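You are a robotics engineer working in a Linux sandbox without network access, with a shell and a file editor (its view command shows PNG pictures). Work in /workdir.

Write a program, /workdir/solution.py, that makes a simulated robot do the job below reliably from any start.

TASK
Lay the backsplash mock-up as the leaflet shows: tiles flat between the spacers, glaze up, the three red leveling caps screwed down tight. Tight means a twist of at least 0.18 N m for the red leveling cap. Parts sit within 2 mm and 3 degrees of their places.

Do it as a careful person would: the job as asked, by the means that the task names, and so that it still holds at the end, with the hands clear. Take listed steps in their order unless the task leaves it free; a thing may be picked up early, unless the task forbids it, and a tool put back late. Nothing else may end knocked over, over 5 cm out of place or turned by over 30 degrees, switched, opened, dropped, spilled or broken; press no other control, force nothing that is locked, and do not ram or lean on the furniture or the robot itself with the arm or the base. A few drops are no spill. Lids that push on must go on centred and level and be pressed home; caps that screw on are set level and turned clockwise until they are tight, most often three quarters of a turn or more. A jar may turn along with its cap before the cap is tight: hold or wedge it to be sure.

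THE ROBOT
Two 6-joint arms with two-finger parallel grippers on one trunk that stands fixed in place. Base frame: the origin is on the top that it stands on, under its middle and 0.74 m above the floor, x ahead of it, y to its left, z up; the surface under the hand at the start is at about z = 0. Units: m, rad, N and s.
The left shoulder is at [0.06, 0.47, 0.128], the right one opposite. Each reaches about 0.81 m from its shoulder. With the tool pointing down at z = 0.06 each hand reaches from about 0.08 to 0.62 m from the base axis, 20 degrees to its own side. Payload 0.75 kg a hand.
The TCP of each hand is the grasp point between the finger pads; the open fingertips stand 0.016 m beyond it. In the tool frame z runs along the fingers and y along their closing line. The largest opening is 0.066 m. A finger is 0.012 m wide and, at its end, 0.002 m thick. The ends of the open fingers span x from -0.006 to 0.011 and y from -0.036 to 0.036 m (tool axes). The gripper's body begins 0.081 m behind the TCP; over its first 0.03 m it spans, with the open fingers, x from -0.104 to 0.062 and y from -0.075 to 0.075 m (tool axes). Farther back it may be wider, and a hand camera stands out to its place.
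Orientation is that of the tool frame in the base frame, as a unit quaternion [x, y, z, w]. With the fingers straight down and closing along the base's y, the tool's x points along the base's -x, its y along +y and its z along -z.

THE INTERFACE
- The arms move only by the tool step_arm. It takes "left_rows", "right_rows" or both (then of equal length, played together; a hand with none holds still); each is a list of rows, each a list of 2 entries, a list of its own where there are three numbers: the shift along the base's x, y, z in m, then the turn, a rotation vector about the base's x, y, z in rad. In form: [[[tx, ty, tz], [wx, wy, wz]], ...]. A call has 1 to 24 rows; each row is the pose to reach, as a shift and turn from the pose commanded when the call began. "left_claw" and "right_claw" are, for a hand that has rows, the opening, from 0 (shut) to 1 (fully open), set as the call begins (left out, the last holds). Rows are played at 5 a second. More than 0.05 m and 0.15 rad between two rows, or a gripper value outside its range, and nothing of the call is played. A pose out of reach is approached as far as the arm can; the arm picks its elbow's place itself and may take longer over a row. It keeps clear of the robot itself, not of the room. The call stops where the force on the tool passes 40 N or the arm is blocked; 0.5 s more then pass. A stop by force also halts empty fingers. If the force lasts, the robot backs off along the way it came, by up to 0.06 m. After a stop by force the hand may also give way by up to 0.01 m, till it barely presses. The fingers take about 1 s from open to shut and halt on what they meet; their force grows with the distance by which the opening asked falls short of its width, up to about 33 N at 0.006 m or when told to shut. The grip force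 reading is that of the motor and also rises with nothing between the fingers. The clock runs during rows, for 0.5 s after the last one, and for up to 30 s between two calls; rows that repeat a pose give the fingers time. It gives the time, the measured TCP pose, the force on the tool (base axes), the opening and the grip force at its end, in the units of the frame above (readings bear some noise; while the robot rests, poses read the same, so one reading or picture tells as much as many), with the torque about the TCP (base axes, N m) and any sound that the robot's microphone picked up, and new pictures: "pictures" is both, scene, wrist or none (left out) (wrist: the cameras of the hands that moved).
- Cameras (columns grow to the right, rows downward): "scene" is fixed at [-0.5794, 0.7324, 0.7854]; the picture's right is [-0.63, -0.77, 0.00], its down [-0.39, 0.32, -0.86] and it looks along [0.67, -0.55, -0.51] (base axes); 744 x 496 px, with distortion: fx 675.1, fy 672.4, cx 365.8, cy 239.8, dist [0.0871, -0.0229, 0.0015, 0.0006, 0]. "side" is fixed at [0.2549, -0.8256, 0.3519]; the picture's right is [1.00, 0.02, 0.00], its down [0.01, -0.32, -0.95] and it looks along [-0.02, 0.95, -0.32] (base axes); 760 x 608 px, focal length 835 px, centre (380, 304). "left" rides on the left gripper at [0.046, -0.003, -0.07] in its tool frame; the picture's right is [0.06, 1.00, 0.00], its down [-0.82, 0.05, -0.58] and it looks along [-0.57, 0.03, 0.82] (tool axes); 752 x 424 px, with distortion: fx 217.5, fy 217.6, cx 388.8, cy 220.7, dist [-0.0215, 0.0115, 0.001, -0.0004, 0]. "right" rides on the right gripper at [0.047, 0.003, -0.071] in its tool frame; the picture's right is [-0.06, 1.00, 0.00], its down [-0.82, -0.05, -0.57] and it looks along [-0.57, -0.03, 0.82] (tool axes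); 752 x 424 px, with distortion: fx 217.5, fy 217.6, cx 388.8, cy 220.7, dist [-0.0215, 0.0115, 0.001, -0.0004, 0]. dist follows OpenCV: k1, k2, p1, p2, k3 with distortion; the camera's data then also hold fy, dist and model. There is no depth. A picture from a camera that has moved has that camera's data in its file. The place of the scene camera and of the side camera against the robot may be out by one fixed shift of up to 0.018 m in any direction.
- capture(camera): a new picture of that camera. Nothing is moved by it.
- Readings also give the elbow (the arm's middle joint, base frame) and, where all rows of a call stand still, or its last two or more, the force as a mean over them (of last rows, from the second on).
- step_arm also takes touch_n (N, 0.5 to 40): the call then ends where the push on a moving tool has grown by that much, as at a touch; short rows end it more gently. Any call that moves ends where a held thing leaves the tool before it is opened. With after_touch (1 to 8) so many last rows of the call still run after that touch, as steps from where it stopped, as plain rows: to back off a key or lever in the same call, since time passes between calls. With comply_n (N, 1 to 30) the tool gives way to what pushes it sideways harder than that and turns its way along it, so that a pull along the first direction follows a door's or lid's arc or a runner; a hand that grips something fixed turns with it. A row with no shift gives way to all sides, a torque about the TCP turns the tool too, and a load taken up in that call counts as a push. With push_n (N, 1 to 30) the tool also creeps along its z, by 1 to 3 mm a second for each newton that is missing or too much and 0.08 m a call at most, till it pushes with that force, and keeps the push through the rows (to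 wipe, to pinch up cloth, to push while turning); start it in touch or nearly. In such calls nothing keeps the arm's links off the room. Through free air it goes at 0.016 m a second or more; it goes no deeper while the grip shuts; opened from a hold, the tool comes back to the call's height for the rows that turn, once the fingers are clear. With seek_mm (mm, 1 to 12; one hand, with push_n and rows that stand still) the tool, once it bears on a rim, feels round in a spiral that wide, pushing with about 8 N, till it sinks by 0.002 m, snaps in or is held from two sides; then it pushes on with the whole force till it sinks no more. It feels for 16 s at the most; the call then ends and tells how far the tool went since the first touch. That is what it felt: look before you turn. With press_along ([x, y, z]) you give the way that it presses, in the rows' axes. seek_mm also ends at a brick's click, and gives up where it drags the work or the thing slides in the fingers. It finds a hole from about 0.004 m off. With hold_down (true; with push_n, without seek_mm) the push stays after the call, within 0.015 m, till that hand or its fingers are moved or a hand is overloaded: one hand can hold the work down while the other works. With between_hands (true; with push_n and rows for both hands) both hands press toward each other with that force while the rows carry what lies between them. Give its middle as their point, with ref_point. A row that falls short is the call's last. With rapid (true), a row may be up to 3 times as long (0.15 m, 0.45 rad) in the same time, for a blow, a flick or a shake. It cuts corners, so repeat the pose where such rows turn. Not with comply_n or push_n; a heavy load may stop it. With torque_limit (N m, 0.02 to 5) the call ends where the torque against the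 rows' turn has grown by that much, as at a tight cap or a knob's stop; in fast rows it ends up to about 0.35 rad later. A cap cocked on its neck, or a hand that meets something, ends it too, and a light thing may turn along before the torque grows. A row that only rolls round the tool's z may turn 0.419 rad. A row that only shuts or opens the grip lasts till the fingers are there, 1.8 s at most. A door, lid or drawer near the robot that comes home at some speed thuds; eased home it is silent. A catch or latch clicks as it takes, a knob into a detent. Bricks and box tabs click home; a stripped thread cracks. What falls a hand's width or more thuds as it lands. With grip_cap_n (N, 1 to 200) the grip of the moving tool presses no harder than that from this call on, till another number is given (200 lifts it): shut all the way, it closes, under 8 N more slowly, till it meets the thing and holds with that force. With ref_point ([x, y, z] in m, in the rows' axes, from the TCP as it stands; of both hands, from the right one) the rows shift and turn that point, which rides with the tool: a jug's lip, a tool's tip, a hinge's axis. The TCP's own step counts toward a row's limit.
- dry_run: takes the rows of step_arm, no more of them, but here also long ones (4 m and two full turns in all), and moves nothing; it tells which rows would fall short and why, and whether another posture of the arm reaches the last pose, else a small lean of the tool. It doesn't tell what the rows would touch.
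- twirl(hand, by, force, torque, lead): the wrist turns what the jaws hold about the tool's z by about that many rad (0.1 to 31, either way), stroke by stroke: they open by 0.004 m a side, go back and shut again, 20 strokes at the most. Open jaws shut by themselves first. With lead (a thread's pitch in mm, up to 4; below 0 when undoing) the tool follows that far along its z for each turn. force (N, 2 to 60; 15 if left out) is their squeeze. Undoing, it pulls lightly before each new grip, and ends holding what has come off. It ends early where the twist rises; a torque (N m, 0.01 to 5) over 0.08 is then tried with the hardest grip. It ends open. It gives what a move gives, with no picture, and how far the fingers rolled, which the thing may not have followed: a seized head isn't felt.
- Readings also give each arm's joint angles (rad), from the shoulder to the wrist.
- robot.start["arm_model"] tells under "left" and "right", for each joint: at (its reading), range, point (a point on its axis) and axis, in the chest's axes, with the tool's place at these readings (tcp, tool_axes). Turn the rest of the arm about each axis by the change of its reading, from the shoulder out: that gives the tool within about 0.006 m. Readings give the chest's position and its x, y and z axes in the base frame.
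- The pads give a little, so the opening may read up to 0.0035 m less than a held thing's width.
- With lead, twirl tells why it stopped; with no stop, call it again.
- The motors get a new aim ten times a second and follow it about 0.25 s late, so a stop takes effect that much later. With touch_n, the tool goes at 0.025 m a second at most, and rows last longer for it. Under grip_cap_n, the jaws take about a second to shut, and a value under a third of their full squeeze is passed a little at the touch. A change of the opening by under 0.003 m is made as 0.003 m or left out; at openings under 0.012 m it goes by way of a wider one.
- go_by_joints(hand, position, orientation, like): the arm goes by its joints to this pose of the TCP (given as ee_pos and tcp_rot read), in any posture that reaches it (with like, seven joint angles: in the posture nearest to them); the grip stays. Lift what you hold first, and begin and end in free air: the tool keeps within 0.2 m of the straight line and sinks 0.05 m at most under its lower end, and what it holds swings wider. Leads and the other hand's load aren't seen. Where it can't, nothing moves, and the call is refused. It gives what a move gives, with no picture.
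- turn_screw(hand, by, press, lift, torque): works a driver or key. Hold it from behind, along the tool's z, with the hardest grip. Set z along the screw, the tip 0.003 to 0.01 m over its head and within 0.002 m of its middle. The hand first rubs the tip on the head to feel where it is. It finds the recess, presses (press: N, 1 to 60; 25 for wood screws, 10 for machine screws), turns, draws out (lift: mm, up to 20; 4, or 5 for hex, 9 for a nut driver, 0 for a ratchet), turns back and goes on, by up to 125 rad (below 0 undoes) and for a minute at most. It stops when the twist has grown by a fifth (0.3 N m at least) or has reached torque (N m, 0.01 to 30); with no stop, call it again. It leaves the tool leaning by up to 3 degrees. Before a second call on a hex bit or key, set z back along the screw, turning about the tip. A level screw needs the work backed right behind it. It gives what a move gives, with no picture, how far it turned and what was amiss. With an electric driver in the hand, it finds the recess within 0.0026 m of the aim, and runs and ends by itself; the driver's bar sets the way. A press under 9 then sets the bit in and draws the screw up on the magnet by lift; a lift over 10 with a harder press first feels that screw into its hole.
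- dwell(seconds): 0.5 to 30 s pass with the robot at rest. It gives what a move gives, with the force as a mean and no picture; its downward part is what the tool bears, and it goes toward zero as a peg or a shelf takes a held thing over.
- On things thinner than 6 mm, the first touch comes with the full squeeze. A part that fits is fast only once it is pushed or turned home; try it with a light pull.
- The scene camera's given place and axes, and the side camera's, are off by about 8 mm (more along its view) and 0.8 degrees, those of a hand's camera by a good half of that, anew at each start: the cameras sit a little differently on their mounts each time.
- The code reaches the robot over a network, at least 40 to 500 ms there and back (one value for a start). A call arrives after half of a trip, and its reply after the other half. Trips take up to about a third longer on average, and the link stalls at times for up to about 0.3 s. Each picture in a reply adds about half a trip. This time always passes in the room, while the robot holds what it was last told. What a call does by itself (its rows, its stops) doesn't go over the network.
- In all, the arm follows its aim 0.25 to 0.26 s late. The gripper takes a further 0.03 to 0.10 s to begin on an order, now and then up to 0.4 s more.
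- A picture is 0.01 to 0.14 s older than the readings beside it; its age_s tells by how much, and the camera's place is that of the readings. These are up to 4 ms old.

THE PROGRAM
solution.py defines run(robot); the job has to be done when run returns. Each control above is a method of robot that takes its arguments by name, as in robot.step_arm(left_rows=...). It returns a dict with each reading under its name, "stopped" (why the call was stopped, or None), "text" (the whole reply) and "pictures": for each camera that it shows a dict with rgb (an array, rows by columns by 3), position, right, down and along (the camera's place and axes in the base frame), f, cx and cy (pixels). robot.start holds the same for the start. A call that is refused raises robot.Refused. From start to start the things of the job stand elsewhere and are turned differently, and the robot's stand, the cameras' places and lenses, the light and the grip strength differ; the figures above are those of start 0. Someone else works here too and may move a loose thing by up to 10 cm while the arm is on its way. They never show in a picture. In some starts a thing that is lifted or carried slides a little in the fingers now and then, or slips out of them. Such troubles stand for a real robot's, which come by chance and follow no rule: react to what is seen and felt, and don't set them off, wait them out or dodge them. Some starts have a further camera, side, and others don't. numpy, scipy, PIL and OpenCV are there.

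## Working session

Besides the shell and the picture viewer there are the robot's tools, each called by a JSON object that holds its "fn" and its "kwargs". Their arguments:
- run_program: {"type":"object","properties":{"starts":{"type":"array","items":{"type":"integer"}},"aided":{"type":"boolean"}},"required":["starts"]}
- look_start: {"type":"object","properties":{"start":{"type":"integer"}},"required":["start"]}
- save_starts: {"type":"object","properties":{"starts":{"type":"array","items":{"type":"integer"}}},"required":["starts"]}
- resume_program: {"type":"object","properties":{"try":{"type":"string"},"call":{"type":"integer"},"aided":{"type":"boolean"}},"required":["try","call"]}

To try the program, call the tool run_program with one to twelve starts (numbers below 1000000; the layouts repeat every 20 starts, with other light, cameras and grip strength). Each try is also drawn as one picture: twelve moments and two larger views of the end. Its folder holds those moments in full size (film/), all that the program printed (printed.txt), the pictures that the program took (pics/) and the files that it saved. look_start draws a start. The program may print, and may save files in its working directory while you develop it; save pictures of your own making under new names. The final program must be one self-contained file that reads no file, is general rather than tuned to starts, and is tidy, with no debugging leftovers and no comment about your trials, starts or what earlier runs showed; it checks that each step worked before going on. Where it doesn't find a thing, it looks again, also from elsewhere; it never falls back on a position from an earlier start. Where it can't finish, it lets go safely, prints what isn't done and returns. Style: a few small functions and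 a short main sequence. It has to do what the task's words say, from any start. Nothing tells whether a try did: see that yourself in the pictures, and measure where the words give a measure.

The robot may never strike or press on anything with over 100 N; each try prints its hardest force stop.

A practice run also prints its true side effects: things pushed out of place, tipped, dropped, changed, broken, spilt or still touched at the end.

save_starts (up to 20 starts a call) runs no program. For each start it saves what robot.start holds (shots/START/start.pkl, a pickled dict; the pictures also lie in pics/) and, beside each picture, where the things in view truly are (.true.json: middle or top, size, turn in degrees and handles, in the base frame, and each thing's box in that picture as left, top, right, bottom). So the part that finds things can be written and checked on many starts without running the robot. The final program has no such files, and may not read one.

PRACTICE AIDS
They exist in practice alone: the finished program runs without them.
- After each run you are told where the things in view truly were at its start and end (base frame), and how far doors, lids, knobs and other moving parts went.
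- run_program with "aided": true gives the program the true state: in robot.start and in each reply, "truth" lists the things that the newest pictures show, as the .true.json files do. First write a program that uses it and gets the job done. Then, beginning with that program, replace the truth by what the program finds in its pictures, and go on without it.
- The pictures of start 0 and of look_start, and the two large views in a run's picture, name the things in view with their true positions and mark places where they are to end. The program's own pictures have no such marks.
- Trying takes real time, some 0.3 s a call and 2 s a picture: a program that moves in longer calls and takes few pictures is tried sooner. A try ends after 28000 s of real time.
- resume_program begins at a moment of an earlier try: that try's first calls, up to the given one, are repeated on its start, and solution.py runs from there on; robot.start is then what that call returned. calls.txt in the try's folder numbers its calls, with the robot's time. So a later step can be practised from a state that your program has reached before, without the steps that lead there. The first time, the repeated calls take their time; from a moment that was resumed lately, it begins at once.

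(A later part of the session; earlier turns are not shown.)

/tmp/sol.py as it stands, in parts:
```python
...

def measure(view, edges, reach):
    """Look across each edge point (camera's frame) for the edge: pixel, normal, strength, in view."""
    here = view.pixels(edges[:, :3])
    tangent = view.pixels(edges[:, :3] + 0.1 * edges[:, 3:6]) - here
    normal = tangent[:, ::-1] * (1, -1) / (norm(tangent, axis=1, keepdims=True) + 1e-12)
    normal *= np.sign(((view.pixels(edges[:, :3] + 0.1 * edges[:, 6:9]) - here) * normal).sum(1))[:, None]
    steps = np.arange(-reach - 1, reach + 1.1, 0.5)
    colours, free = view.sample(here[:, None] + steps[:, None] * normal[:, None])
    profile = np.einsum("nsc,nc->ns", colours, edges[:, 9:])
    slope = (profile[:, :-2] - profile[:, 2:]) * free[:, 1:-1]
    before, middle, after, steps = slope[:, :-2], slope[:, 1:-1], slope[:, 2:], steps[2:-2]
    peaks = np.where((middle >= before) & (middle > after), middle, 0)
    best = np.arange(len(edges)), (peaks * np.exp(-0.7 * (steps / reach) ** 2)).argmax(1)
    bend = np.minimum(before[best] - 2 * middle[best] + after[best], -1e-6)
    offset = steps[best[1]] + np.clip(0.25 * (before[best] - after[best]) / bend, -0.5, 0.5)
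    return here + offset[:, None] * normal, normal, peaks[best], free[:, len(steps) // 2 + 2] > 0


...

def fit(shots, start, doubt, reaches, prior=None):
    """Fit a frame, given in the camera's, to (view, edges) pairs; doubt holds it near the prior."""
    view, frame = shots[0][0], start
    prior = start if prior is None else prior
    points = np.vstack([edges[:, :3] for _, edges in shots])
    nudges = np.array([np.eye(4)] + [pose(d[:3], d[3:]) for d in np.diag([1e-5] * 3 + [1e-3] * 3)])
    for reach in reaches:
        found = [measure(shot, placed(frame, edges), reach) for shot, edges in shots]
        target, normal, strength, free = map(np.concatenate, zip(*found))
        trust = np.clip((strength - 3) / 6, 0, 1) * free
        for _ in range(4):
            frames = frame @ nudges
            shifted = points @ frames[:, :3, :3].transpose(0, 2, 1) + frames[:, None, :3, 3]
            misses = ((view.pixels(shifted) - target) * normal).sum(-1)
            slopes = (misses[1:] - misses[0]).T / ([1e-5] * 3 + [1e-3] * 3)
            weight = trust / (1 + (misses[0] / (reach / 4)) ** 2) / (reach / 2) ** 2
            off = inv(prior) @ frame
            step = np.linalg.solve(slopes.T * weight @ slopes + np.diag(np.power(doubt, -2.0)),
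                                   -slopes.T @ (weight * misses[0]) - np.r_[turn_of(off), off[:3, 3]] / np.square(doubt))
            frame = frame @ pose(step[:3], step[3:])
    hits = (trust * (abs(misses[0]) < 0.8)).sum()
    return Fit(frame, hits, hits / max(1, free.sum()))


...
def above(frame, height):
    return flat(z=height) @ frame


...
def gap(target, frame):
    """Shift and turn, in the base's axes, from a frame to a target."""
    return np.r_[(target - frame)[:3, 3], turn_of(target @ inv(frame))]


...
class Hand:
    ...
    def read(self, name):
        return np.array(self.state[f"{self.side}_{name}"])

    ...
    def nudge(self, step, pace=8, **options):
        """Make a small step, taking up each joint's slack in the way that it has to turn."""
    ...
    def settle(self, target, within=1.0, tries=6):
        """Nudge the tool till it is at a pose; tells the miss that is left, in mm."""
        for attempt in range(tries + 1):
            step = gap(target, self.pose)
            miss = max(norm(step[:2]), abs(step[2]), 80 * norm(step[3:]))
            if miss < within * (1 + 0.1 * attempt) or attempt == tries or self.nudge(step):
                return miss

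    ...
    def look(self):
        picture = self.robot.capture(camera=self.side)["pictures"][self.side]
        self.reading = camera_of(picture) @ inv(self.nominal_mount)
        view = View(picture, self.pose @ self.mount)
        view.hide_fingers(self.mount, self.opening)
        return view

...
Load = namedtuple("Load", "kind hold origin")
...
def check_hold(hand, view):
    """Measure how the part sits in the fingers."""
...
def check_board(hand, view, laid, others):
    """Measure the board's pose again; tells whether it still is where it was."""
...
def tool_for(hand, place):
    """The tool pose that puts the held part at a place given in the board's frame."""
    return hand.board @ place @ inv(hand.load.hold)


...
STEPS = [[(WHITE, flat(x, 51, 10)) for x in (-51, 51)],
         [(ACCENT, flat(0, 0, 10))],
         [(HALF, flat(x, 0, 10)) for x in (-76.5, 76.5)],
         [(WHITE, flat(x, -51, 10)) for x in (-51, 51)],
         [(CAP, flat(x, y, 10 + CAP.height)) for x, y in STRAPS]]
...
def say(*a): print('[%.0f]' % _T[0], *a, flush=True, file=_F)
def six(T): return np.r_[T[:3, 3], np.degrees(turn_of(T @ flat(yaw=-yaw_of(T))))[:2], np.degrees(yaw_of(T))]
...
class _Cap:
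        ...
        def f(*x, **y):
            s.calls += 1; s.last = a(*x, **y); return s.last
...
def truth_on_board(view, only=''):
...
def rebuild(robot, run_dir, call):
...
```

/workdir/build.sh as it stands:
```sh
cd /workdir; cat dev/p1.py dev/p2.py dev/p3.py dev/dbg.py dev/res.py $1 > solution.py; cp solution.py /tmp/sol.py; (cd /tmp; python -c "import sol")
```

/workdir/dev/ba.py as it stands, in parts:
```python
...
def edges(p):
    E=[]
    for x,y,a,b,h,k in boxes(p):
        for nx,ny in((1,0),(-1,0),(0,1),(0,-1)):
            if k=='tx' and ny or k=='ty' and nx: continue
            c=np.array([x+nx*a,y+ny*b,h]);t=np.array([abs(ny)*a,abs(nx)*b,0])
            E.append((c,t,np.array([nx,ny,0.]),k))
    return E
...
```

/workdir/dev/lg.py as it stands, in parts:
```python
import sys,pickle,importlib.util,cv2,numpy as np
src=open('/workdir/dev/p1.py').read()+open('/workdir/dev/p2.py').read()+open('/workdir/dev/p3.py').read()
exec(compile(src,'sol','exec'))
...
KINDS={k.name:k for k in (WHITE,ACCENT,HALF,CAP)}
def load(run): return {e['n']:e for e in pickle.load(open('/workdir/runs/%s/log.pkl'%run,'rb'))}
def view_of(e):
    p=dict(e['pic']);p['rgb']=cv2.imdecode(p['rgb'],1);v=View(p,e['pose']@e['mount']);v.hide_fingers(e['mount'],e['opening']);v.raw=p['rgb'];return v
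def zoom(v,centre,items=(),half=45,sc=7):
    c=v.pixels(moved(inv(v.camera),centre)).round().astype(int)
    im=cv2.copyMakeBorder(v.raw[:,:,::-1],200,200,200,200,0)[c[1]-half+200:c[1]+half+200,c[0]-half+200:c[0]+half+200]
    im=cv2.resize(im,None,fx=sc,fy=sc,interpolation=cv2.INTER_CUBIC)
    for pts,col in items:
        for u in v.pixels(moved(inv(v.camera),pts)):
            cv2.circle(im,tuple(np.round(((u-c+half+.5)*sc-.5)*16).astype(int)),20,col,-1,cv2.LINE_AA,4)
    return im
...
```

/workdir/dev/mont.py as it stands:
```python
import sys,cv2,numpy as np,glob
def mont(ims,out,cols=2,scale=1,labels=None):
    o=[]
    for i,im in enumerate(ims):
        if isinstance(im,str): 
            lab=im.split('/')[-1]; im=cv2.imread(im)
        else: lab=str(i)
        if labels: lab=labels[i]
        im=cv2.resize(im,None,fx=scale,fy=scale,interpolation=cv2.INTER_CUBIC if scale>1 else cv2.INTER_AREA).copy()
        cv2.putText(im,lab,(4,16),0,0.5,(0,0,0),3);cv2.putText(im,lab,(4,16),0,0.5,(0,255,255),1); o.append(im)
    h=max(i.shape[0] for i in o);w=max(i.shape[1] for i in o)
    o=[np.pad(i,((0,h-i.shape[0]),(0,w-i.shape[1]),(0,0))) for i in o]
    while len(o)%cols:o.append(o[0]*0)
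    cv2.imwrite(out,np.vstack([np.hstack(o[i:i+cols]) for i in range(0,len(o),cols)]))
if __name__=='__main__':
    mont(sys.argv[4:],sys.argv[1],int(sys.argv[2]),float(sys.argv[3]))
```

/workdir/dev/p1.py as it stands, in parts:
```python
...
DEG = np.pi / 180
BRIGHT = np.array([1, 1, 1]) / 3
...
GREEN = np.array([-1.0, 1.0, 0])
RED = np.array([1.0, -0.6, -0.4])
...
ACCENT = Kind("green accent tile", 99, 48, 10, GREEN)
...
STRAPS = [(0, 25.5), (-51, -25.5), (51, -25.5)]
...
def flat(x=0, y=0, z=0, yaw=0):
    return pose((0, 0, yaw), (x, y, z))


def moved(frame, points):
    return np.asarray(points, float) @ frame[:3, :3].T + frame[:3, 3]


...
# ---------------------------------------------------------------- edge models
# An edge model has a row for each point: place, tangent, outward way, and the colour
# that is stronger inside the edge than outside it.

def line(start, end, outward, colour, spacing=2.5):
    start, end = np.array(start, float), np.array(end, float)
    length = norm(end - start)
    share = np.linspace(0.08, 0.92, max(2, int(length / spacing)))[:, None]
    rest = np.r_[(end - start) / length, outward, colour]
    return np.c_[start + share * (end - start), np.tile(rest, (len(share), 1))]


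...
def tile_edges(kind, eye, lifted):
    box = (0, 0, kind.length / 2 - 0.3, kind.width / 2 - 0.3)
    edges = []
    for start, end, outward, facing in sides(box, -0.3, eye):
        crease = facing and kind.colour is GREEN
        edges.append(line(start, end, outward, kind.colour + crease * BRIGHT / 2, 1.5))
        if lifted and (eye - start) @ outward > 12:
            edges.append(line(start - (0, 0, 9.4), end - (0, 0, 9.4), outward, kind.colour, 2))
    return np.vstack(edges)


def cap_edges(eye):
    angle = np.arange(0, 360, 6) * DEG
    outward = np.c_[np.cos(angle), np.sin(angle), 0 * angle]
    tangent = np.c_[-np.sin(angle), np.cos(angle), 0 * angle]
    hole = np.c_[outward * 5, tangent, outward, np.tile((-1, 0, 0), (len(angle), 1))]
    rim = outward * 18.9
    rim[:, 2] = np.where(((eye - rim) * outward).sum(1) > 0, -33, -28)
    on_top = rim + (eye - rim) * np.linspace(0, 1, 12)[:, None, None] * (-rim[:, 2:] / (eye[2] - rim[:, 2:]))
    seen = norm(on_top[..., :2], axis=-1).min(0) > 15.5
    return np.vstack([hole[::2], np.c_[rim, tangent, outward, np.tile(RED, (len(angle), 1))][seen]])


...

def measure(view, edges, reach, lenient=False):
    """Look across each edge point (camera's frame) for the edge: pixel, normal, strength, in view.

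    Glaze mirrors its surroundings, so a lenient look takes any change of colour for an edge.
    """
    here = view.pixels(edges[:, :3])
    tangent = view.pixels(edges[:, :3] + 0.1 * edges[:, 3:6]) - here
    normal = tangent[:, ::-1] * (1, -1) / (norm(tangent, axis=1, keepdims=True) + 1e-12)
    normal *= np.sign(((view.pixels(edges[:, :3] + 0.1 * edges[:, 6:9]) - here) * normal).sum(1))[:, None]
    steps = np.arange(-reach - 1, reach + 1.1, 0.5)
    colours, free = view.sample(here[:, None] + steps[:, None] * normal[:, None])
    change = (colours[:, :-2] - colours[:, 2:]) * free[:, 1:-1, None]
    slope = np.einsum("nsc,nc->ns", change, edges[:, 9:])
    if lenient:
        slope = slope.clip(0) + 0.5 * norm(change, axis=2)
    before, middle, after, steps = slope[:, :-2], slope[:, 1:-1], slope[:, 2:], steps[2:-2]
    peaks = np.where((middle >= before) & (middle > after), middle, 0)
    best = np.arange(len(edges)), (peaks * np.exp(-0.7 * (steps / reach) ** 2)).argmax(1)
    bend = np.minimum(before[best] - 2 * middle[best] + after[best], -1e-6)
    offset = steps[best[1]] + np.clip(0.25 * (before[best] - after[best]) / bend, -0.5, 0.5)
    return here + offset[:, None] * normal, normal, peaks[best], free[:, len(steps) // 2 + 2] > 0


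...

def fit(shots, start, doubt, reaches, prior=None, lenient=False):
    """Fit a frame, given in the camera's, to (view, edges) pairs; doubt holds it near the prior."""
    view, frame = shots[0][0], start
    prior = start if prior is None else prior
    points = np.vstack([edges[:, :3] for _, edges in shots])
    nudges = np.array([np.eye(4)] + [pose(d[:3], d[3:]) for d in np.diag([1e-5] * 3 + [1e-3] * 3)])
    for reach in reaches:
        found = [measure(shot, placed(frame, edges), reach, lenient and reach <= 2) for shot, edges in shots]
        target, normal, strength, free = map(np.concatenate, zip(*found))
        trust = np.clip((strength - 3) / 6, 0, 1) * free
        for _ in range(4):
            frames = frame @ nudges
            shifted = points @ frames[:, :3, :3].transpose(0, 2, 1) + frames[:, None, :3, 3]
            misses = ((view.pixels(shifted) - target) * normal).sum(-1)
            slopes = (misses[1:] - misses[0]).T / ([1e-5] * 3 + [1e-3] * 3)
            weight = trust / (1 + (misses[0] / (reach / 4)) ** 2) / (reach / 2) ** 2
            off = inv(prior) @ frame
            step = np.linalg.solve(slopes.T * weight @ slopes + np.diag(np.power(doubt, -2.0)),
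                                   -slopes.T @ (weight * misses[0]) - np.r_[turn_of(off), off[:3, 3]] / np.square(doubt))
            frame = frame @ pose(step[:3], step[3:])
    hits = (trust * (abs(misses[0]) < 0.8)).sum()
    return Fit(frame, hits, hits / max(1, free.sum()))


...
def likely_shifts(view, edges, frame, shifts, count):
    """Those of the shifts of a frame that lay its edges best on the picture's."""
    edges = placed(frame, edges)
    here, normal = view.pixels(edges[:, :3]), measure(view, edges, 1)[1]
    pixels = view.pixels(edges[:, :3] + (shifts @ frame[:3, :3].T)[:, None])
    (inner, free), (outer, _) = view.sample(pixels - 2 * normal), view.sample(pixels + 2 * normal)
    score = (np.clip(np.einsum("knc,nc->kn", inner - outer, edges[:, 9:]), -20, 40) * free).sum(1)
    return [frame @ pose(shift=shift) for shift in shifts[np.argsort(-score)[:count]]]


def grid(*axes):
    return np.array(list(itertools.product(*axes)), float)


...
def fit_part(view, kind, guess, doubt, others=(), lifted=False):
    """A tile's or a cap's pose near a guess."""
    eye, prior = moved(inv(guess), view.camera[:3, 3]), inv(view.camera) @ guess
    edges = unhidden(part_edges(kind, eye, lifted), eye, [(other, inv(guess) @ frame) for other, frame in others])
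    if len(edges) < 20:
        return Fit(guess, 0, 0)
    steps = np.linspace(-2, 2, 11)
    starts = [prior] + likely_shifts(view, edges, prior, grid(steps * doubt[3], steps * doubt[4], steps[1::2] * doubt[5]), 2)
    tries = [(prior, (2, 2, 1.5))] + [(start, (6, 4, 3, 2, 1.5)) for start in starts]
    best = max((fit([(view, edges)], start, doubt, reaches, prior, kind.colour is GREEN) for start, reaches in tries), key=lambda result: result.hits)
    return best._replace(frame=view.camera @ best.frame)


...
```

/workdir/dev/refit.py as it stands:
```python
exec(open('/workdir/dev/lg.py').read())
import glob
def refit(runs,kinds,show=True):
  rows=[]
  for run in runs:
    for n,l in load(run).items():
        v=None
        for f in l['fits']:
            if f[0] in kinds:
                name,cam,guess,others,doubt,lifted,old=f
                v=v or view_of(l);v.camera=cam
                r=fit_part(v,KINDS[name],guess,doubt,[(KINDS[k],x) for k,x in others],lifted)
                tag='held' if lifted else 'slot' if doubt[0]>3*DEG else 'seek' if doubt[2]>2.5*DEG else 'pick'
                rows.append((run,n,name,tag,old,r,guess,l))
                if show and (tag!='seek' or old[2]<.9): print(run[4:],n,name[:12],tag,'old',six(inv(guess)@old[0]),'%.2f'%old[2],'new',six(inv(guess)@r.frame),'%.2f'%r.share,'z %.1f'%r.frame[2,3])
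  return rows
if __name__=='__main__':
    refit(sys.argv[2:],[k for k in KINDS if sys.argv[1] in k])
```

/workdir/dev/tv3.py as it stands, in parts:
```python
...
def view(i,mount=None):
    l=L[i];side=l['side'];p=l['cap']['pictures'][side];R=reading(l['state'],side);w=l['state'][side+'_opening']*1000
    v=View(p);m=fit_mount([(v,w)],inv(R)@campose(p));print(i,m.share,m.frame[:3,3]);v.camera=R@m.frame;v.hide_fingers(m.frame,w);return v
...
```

```bash
cd /workdir; python - <<'EOF'
s=open('/workdir/dev/p1.py').read()
s=s.replace('''def measure(view, edges, reach, lenient=False):
    """Look across each edge point (camera's frame) for the edge: pixel, normal, strength, in view.

    Glaze mirrors its surroundings, so a lenient look takes any change of colour for an edge.
    """''','''def measure(view, edges, reach):
    """Look across each edge point (camera's frame) for the edge: pixel, normal, strength, in view."""''')
s=s.replace('''    slope = np.einsum("nsc,nc->ns", change, edges[:, 9:])
    if lenient:
        slope = slope.clip(0) + 0.5 * norm(change, axis=2)
''','''    slope = np.einsum("nsc,nc->ns", change, edges[:, 9:12]).clip(0) + (reach <= 2) * edges[:, 12:] * norm(change, axis=2)
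''')
s=s.replace("def fit(shots, start, doubt, reaches, prior=None, lenient=False):","def fit(shots, start, doubt, reaches, prior=None):")
s=s.replace("reach, lenient and reach <= 2) for","reach) for").replace("reaches, prior, kind.colour is GREEN) for","reaches, prior) for")
s=s.replace('''# An edge model has a row for each point: place, tangent, outward way, and the colour
# that is stronger inside the edge than outside it.

def line(start, end, outward, colour, spacing=2.5):''','''# An edge model has a row for each point: place, tangent, outward way, the colour that is
# stronger inside the edge than outside it, and how much any other change of colour counts.

def line(start, end, outward, colour, spacing=2.5, lenience=0):''')
s=s.replace("rest = np.r_[(end - start) / length, outward, colour]","rest = np.r_[(end - start) / length, outward, colour, lenience]")
s=s.replace('''        crease = facing and kind.colour is GREEN
        edges.append(line(start, end, outward, kind.colour + crease * BRIGHT / 2, 1.5))''','''        glossy = kind.colour is GREEN
        edges.append(line(start, end, outward, kind.colour + (glossy and facing) * BRIGHT / 2, 1.5, (glossy and not facing) / 2))''')
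s=s.replace("np.tile((-1, 0, 0), (len(angle), 1))","np.tile((-1, 0, 0, 0), (len(angle), 1))").replace("np.tile(RED, (len(angle), 1))","np.tile((*RED, 0), (len(angle), 1))")
s=s.replace('inner - outer, edges[:, 9:])','inner - outer, edges[:, 9:12])')
open('/workdir/dev/p1.py','w').write(s)
s=open('/workdir/dev/refit.py').read()
s=s.replace("if show and (tag!='seek' or old[2]<.9)","if show and tag in show").replace("refit(sys.argv[2:],[k for k in KINDS if sys.argv[1] in k])","refit(sys.argv[3:],[k for k in KINDS if sys.argv[1] in k],sys.argv[2])")
s=s.replace("                r=fit_part(v","                tag='held' if lifted else 'slot' if doubt[0]>3*DEG else 'seek' if doubt[2]>2.5*DEG else 'pick'\n                if show and tag not in show: continue\n                r=fit_part(v")
open('/workdir/dev/refit.py','w').write(s)
EOF
python dev/refit.py half held,slot 009_start0 009_start16 009_start5 | cut -c1-140
cat > dev/e8.py <<'EOF'
def job(robot):
    hands = rebuild(robot, '009_start17', 141); hand = hands[0]; laid = STEPS[0]; slot = flat(0, 0, 10)
    e = [e for e in pickle.load(open('/workdir/runs/009_start17/log.pkl', 'rb')) if e['call'] == 141][0]
    hand.load = Load(ACCENT, inv(e['pose']) @ e['fits'][0][-1][0], None)
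    def rep(tag):
        before = six(inv(hand.board) @ hand.pose @ hand.load.hold)
        v = hand.look(); check_hold(hand, v); check_board(hand, v, laid, [(ACCENT, hand.pose @ hand.load.hold)])
        say('>>', tag, before, six(inv(hand.board) @ hand.pose @ hand.load.hold)); truth_on_board(v, 'accent')
    rep('start')
    askew = flat(5, -2.1, 0, 6 * DEG) @ slot
    hand.settle(tool_for(hand, above(askew, 39)), .9, 4); rep('a')
    hand.settle(tool_for(hand, above(askew, 14)), 1.5, 2); rep('b')
    for step in (flat(5, -0.7, 14, 2 * DEG), flat(5, 0, 14, 0), flat(5, 0, 14, -1 * DEG), flat(2.5, 0, 14, -1 * DEG), flat(0, 0, 14, -1 * DEG), flat(0, 0, 7, 0)):
        hand.nudge(gap(tool_for(hand, step @ slot), hand.pose)); rep(str(six(step)))
_run = job
EOF
sh build.sh dev/e8.py
```

```text
start0 28 green half t held old [ 0.9 -0.0  1.0  0.0 -0.4 -0.2] 0.70 new [ 0.9 -0.0  1.1  0.2 -0.4 -0.4] 0.68 z 37.1
start0 29 green half t held old [ 0.1  0.1  1.9 -0.4 -8.0  0.8] 0.54 new [-0.3  0.1  0.4  1.0  1.1  0.9] 0.68 z 97.9
start0 30 green half t held old [-0.1  0.2  0.1  0.0  1.1  0.0] 0.49 new [-0.3  0.0 -1.3 -0.6  6.1 -0.2] 0.69 z 53.7
start0 34 green half t held old [-0.5  0.0  1.3  0.2 -1.2  0.1] 0.50 new [-0.7 -0.0  1.5  0.4 -0.1  0.2] 0.65 z 51.9
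start0 35 green half t held old [ 0.0  0.1 -0.0 -1.3  0.2 -0.1] 0.65 new [-0.1  0.0  0.5 -1.0  0.4 -0.1] 0.77 z 98.6
start0 36 green half t held old [-0.0  0.0  0.1 -0.1  0.0 -0.0] 0.71 new [-0.2 -0.0  0.6  0.1  0.2 -0.1] 0.87 z 82.1
start0 37 green half t slot old [ 0.3  0.1  0.3 -0.5  0.3 -0.1] 0.97 new [ 0.0 -0.0  1.2  0.3  1.4 -0.1] 0.94 z 41.2
start0 37 green half t slot old [ 0.2  0.1 -2.5 -0.6  0.5 -0.1] 0.96 new [-0.0 -0.0 -1.6  0.0  1.6 -0.2] 0.96 z 41.4
start0 41 green half t held old [-0.0 -0.0 -0.0 -0.3 -0.3  0.1] 0.74 new [-0.1  0.0 -0.2 -0.4  0.4  0.1] 0.76 z 38.1
start0 42 green half t held old [-0.0 -0.1 -0.4  0.4  0.1 -0.6] 0.26 new [-0.1  0.0  0.1 -0.1 -0.0 -0.3] 0.65 z 97.3
start0 48 green half t held old [ 0.1 -0.1 -0.1  0.6 -0.1  0.1] 0.75 new [ 0.1  0.0 -0.2  0.1  0.4  0.0] 0.75 z 39.9
start0 49 green half t held old [-0.1 -0.1 -0.3  0.2 -0.4 -0.5] 0.28 new [-0.2  0.0  0.2  0.1 -0.3 -0.3] 0.63 z 95.3
start0 55 green half t held old [-0.4 -0.1  0.0 -0.1 -0.2 -0.1] 0.75 new [-0.4 -0.0  0.1 -0.2 -0.1 -0.0] 0.72 z 39.0
start0 56 green half t held old [-0.2 -0.0 -0.4  0.3 -0.0 -0.2] 0.26 new [-0.2  0.1  0.1 -0.2 -0.5 -0.2] 0.62 z 95.7
start16 36 green half t held old [ 0.4 -0.0 -0.7  0.4 -0.1 -0.1] 0.94 new [ 0.4  0.1 -0.6 -0.3 -0.3 -0.2] 0.94 z 39.6
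start16 37 green half t held old [ 0.5 -0.0 -0.5  0.3  0.4 -0.1] 0.64 new [ 0.4 -0.2  0.2  0.8  1.2  0.1] 0.80 z 98.6
start16 38 green half t held old [ 0.3  0.4 -1.0 -0.2 -1.9 -0.3] 0.37 new [-0.1  0.1  0.0 -0.2 -1.0 -0.5] 0.64 z 61.9
start16 44 green half t held old [-0.1 -0.0 -0.6 -0.1  0.0  0.1] 0.86 new [-0.1  0.1 -0.4 -0.7  0.0 -0.0] 0.92 z 40.0
start16 45 green half t held old [ 0.4 -0.1 -2.2  1.0 -0.1 -0.3] 0.43 new [ 0.4 -0.1 -1.7  1.2  1.2  0.2] 0.77 z 94.7
start16 46 green half t held old [ 0.0 -0.0  0.2 -0.3  1.4  0.5] 0.43 new [ 0.0  0.2 -0.2 -0.6 -0.2 -0.1] 0.81 z 62.9
start5 34 green half t held old [-0.1  0.0 -0.0 -0.7  0.2 -0.2] 0.64 new [-0.1  0.1  0.2 -0.5  0.2 -0.1] 0.66 z 39.6
start5 35 green half t held old [ 0.2  0.0 -0.0 -0.2  1.5 -0.7] 0.34 new [ 0.3  0.0  0.1  0.3  1.4 -0.1] 0.65 z 101.2
start5 41 green half t held old [ 0.4 -0.0 -1.3  0.3 -0.1  0.1] 0.65 new [ 0.3  0.0 -1.1  0.1  0.1 -0.1] 0.66 z 40.9
start5 42 green half t held old [ 0.0  0.1 -0.3 -0.3  0.2 -0.4] 0.27 new [-0.0  0.0  0.0  0.2 -0.1 -0.2] 0.64 z 94.9
start5 48 green half t held old [ 0.4  0.0 -1.1 -0.1 -0.1  0.1] 0.66 new [ 0.3  0.1 -1.0 -0.1  0.2 -0.1] 0.66 z 39.5
start5 49 green half t held old [-2.3  0.5  1.0 -0.4 -2.7  0.0] 0.36 new [-0.1  0.1  0.1 -0.5  0.2 -0.4] 0.66 z 94.4
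```

{"fn": "resume_program", "kwargs": {"try": "009_start17", "call": 141, "aided": true}}

```text
start 17: the program ran to its end; ended at 228 s after 21 calls; force stops 0; side effects: wj tile is still touched; wj tile green is still touched; picture: runs/014_start17/film.png
truly, at the start (base frame, m): tile backer board middle [0.29, -0.046, 0.032], turned -19.0 degrees; white field tile middle [0.262, 0.317, 0.021], turned -87.0 degrees; white field tile middle [0.269, 0.185, 0.021], turned -87.0 degrees; white field tile middle [0.351, 0.189, 0.021], turned -87.0 degrees; white field tile middle [0.426, 0.325, 0.021], turned -87.0 degrees; green accent tile middle [0.344, 0.321, 0.021], turned -87.0 degrees; green half tile middle [0.39, -0.291, 0.021], turned -92.0 degrees; green half tile middle [0.379, -0.362, 0.021], turned -62.0 degrees; red leveling cap middle [0.306, -0.259, 0.026], turned -92.0 degrees; red leveling cap middle [0.289, -0.341, 0.026], turned 48.0 degrees; red leveling cap middle [0.301, -0.403, 0.026], turned -92.0 degrees; black accent tile middle [0.433, 0.194, 0.021], turned -87.0 degrees; wide tile carrier middle [0.347, 0.255, 0.008], turned -87.0 degrees; small tile carrier middle [0.348, -0.332, 0.008], turned -92.0 degrees; tile leaflet middle [0.612, -0.073, 0.133], turned -94.0 degrees; orange crew t-shirt middle [0.557, -0.468, 0.044], its own corners (two of the hem, then the upper outer ends) [[0.463, -0.475, 0.003], [0.567, -0.449, 0.002], [0.476, -0.596, 0.012], [0.488, -0.408, 0.001]], the middle of its top edge [0.667, -0.499, 0.005], 12% lying open
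truly, at the end (base frame, m): tile backer board middle [0.29, -0.046, 0.032], turned -19.0 degrees; white field tile middle [0.262, 0.317, 0.021], turned -87.0 degrees; white field tile middle [0.26, 0.023, 0.035], turned -19.0 degrees; white field tile middle [0.357, -0.009, 0.035], turned -19.0 degrees; white field tile middle [0.426, 0.325, 0.021], turned -87.0 degrees; green accent tile middle [0.291, -0.041, 0.044], turned -19.0 degrees; green half tile middle [0.39, -0.291, 0.021], turned -92.0 degrees; green half tile middle [0.379, -0.362, 0.021], turned -62.0 degrees; red leveling cap middle [0.306, -0.259, 0.026], turned -92.0 degrees; red leveling cap middle [0.289, -0.341, 0.026], turned 48.0 degrees; red leveling cap middle [0.301, -0.403, 0.026], turned -92.0 degrees; small tile carrier middle [0.348, -0.332, 0.008], turned -92.0 degrees; black accent tile middle [0.433, 0.194, 0.021], turned -87.0 degrees; wide tile carrier middle [0.347, 0.255, 0.008], turned -87.0 degrees; tile leaflet middle [0.612, -0.073, 0.133], turned -94.0 degrees; orange crew t-shirt middle [0.557, -0.468, 0.044], its own corners (two of the hem, then the upper outer ends) [[0.463, -0.475, 0.003], [0.567, -0.449, 0.002], [0.476, -0.596, 0.012], [0.488, -0.408, 0.001]], the middle of its top edge [0.667, -0.499, 0.005], 12% lying open
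```

```bash
cd /workdir; grep ">>\|truth\|hold\| board " runs/014_start17/say.txt | cut -c1-170
```

```text
[207] hold [-0.0  0.1  1.1  0.6  0.1 -0.5] 47.4
[207]  #1 c142 board [296.8 -37.1  30.1   0.0   0.1 -25.0] d [0.0 0.1 0.1 0.0 0.1 0.0] h292 0.92
[207] >> start [ 5.8 -3.2 56.3  0.2 -0.2  6.0] [ 5.8 -3.3 56.8  0.4  0.1  6.1]
[207]    truth green accent tile [ 5.7 -2.8 52.0] 6.9 0 [0.077, 0.087] board [0.29, -0.046, 0.032] -19.0
[212] hold [-0.0  0.2  1.1  0.8  0.0 -0.5] 47.4
[212]  #2 c147 board [296.5 -37.3  29.8  -0.1  -0.1 -25.1] d [-0.2 -0.3 -0.2 -0.0 -0.1 -0.0] h272 0.92
[212] >> a [ 5.3 -0.7 49.8 -0.2  0.2  6.0] [ 6.0 -0.4 50.4 -0.0  0.4  6.0]
[212]    truth green accent tile [ 6.0 -0.6 45.0] 6.0 1 [0.07, 0.081] board [0.29, -0.046, 0.032] -19.0
[216] hold [ 0.0  0.2  1.0  0.7  0.1 -0.5] 47.4
[216]  #3 c150 board [296.5 -36.9  30.3  -0.0  -0.0 -25.2] d [-0.1  0.3  0.3 -0.0 -0.0 -0.1] h240 0.84
[216] >> b [ 5.0 -1.8 24.2 -0.2 -0.3  6.0] [ 4.9 -2.1 23.8 -0.2 -0.4  6.1]
[216]    truth green accent tile [ 5.3 -1.9 19.0] 6.0 1 [0.043, 0.055] board [0.29, -0.046, 0.032] -19.0
[218] hold [-0.0 -0.0  1.0  0.2  0.1 -0.5] 47.4
[218]  #4 c152 board [296.0 -36.9  29.9  -0.0   0.1 -25.2] d [-0.5 -0.2 -0.1 -0.1  0.1  0.0] h224 0.81
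[218] >> [ 5.0 -0.7 14.0  0.0  0.0  2.0] [ 3.8 -0.1 22.9  0.4  0.3  2.0] [ 4.4  0.3 23.4 -0.2  0.1  1.9]
[218]    truth green accent tile [ 4.4  1.0 18.0] 2.0 0 [0.043, 0.054] board [0.29, -0.046, 0.032] -19.0
[220] hold [-0.0  0.0  1.0  0.2  0.1 -0.4] 47.4
[220]  #5 c154 board [296.0 -36.7  30.0   0.0  -0.0 -25.2] d [-0.1  0.2 -0.0  0.0  0.0 -0.1] h223 0.82
[220] >> [ 5.0  0.0 14.0  0.0  0.0  0.0] [ 4.4  0.5 24.3  0.2  0.1  0.2] [ 4.7  0.4 24.5  0.1 -0.0  0.3]
[220]    truth green accent tile [ 4.4  1.0 19.0] 0.9 0 [0.044, 0.054] board [0.29, -0.046, 0.032] -19.0
[221] hold [-0.0 -0.0  1.0  0.1  0.1 -0.5] 47.4
[221]  #6 c156 board [296.1 -36.6  29.7  -0.0  -0.0 -25.1] d [ 0.1  0.1 -0.3 -0.0 -0.0  0.1] h211 0.78
[221] >> [ 5.0  0.0 14.0  0.0  0.0 -1.0] [ 4.9  0.2 24.1  0.1  0.1 -0.5] [ 5.0  0.2 24.3  0.0  0.0 -0.7]
[221]    truth green accent tile [ 5.6  0.4 19.0] 0.0 0 [0.044, 0.054] board [0.29, -0.046, 0.032] -19.0
[223] hold [ 0.0  0.0  1.0  0.2  0.1 -0.5] 47.4
[223]  #7 c158 board [296.0 -36.5  30.1   0.0   0.0 -25.1] d [-0.2  0.0  0.1  0.0  0.0  0.0] h212 0.78
[223] >> [ 2.5  0.0 14.0  0.0  0.0 -1.0] [ 4.7  0.1 23.6  0.1  0.1 -0.6] [ 5.0  0.2 23.7  0.1 -0.1 -0.7]
[223]    truth green accent tile [ 5.6  0.4 19.0] 0.0 0 [0.044, 0.054] board [0.29, -0.046, 0.032] -19.0
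[225] hold [ 0.0  0.0  1.0  0.1  0.1 -0.4] 47.4
[225]  #8 c160 board [296.1 -36.6  30.1   0.0  -0.0 -25.2] d [ 0.1 -0.0  0.1  0.0 -0.0 -0.0] h217 0.81
[225] >> [ 0.0  0.0 14.0  0.0  0.0 -1.0] [ 4.6  0.4 23.1 -0.2 -0.4 -0.6] [ 4.6  0.3 23.3 -0.4 -0.4 -0.6]
[225]    truth green accent tile [ 4.4  1.0 18.0] 0.0 1 [0.043, 0.054] board [0.29, -0.046, 0.032] -19.0
[227] hold [ 0.1  0.0  1.1  0.1  0.1 -0.4] 47.4
[227]  #9 c162 board [296.6 -37.4  29.9   0.0   0.2 -25.1] d [ 0.8 -0.5 -0.1 -0.0  0.2  0.0] h201 0.76
[227] >> [0.0 0.0 7.0 0.0 0.0 0.0] [-1.4 -0.6 18.6  0.1  0.1 -0.7] [-2.0  0.3 19.1  0.0 -0.1 -0.8]
[227]    truth green accent tile [-0.7  0.3 14.0] 0.0 0 [0.039, 0.049] board [0.29, -0.046, 0.032] -19.0
```

```bash
cd /workdir; python - <<'EOF'
exec(open('/workdir/dev/lg.py').read())
ims=[]
for run,n in (('014_start17',2),('014_start17',5),('014_start17',9),('009_start17',24),('009_start17',17),('009_start0',37)):
    l=load(run)[n];v=view_of(l);B=[f for f in l['fits'] if f[0]=='board'][0][-1][0]
    ds=[np.linalg.norm(moved(B,(x,y,20))-v.camera[:3,3]) for x,y in STRAPS]
    for i in np.argsort(ds)[:2]:
        x,y=STRAPS[i]
        pts=moved(B,grid((x-4.5,x+4.5),(y-1,y+1),(10,33)))
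        ims.append(zoom(v,moved(B,(x,y,24)),[(pts,(0,0,255))],38,6))
mont(ims,'/workdir/pics/a.png',4)
EOF
```

```text
(no output)
```

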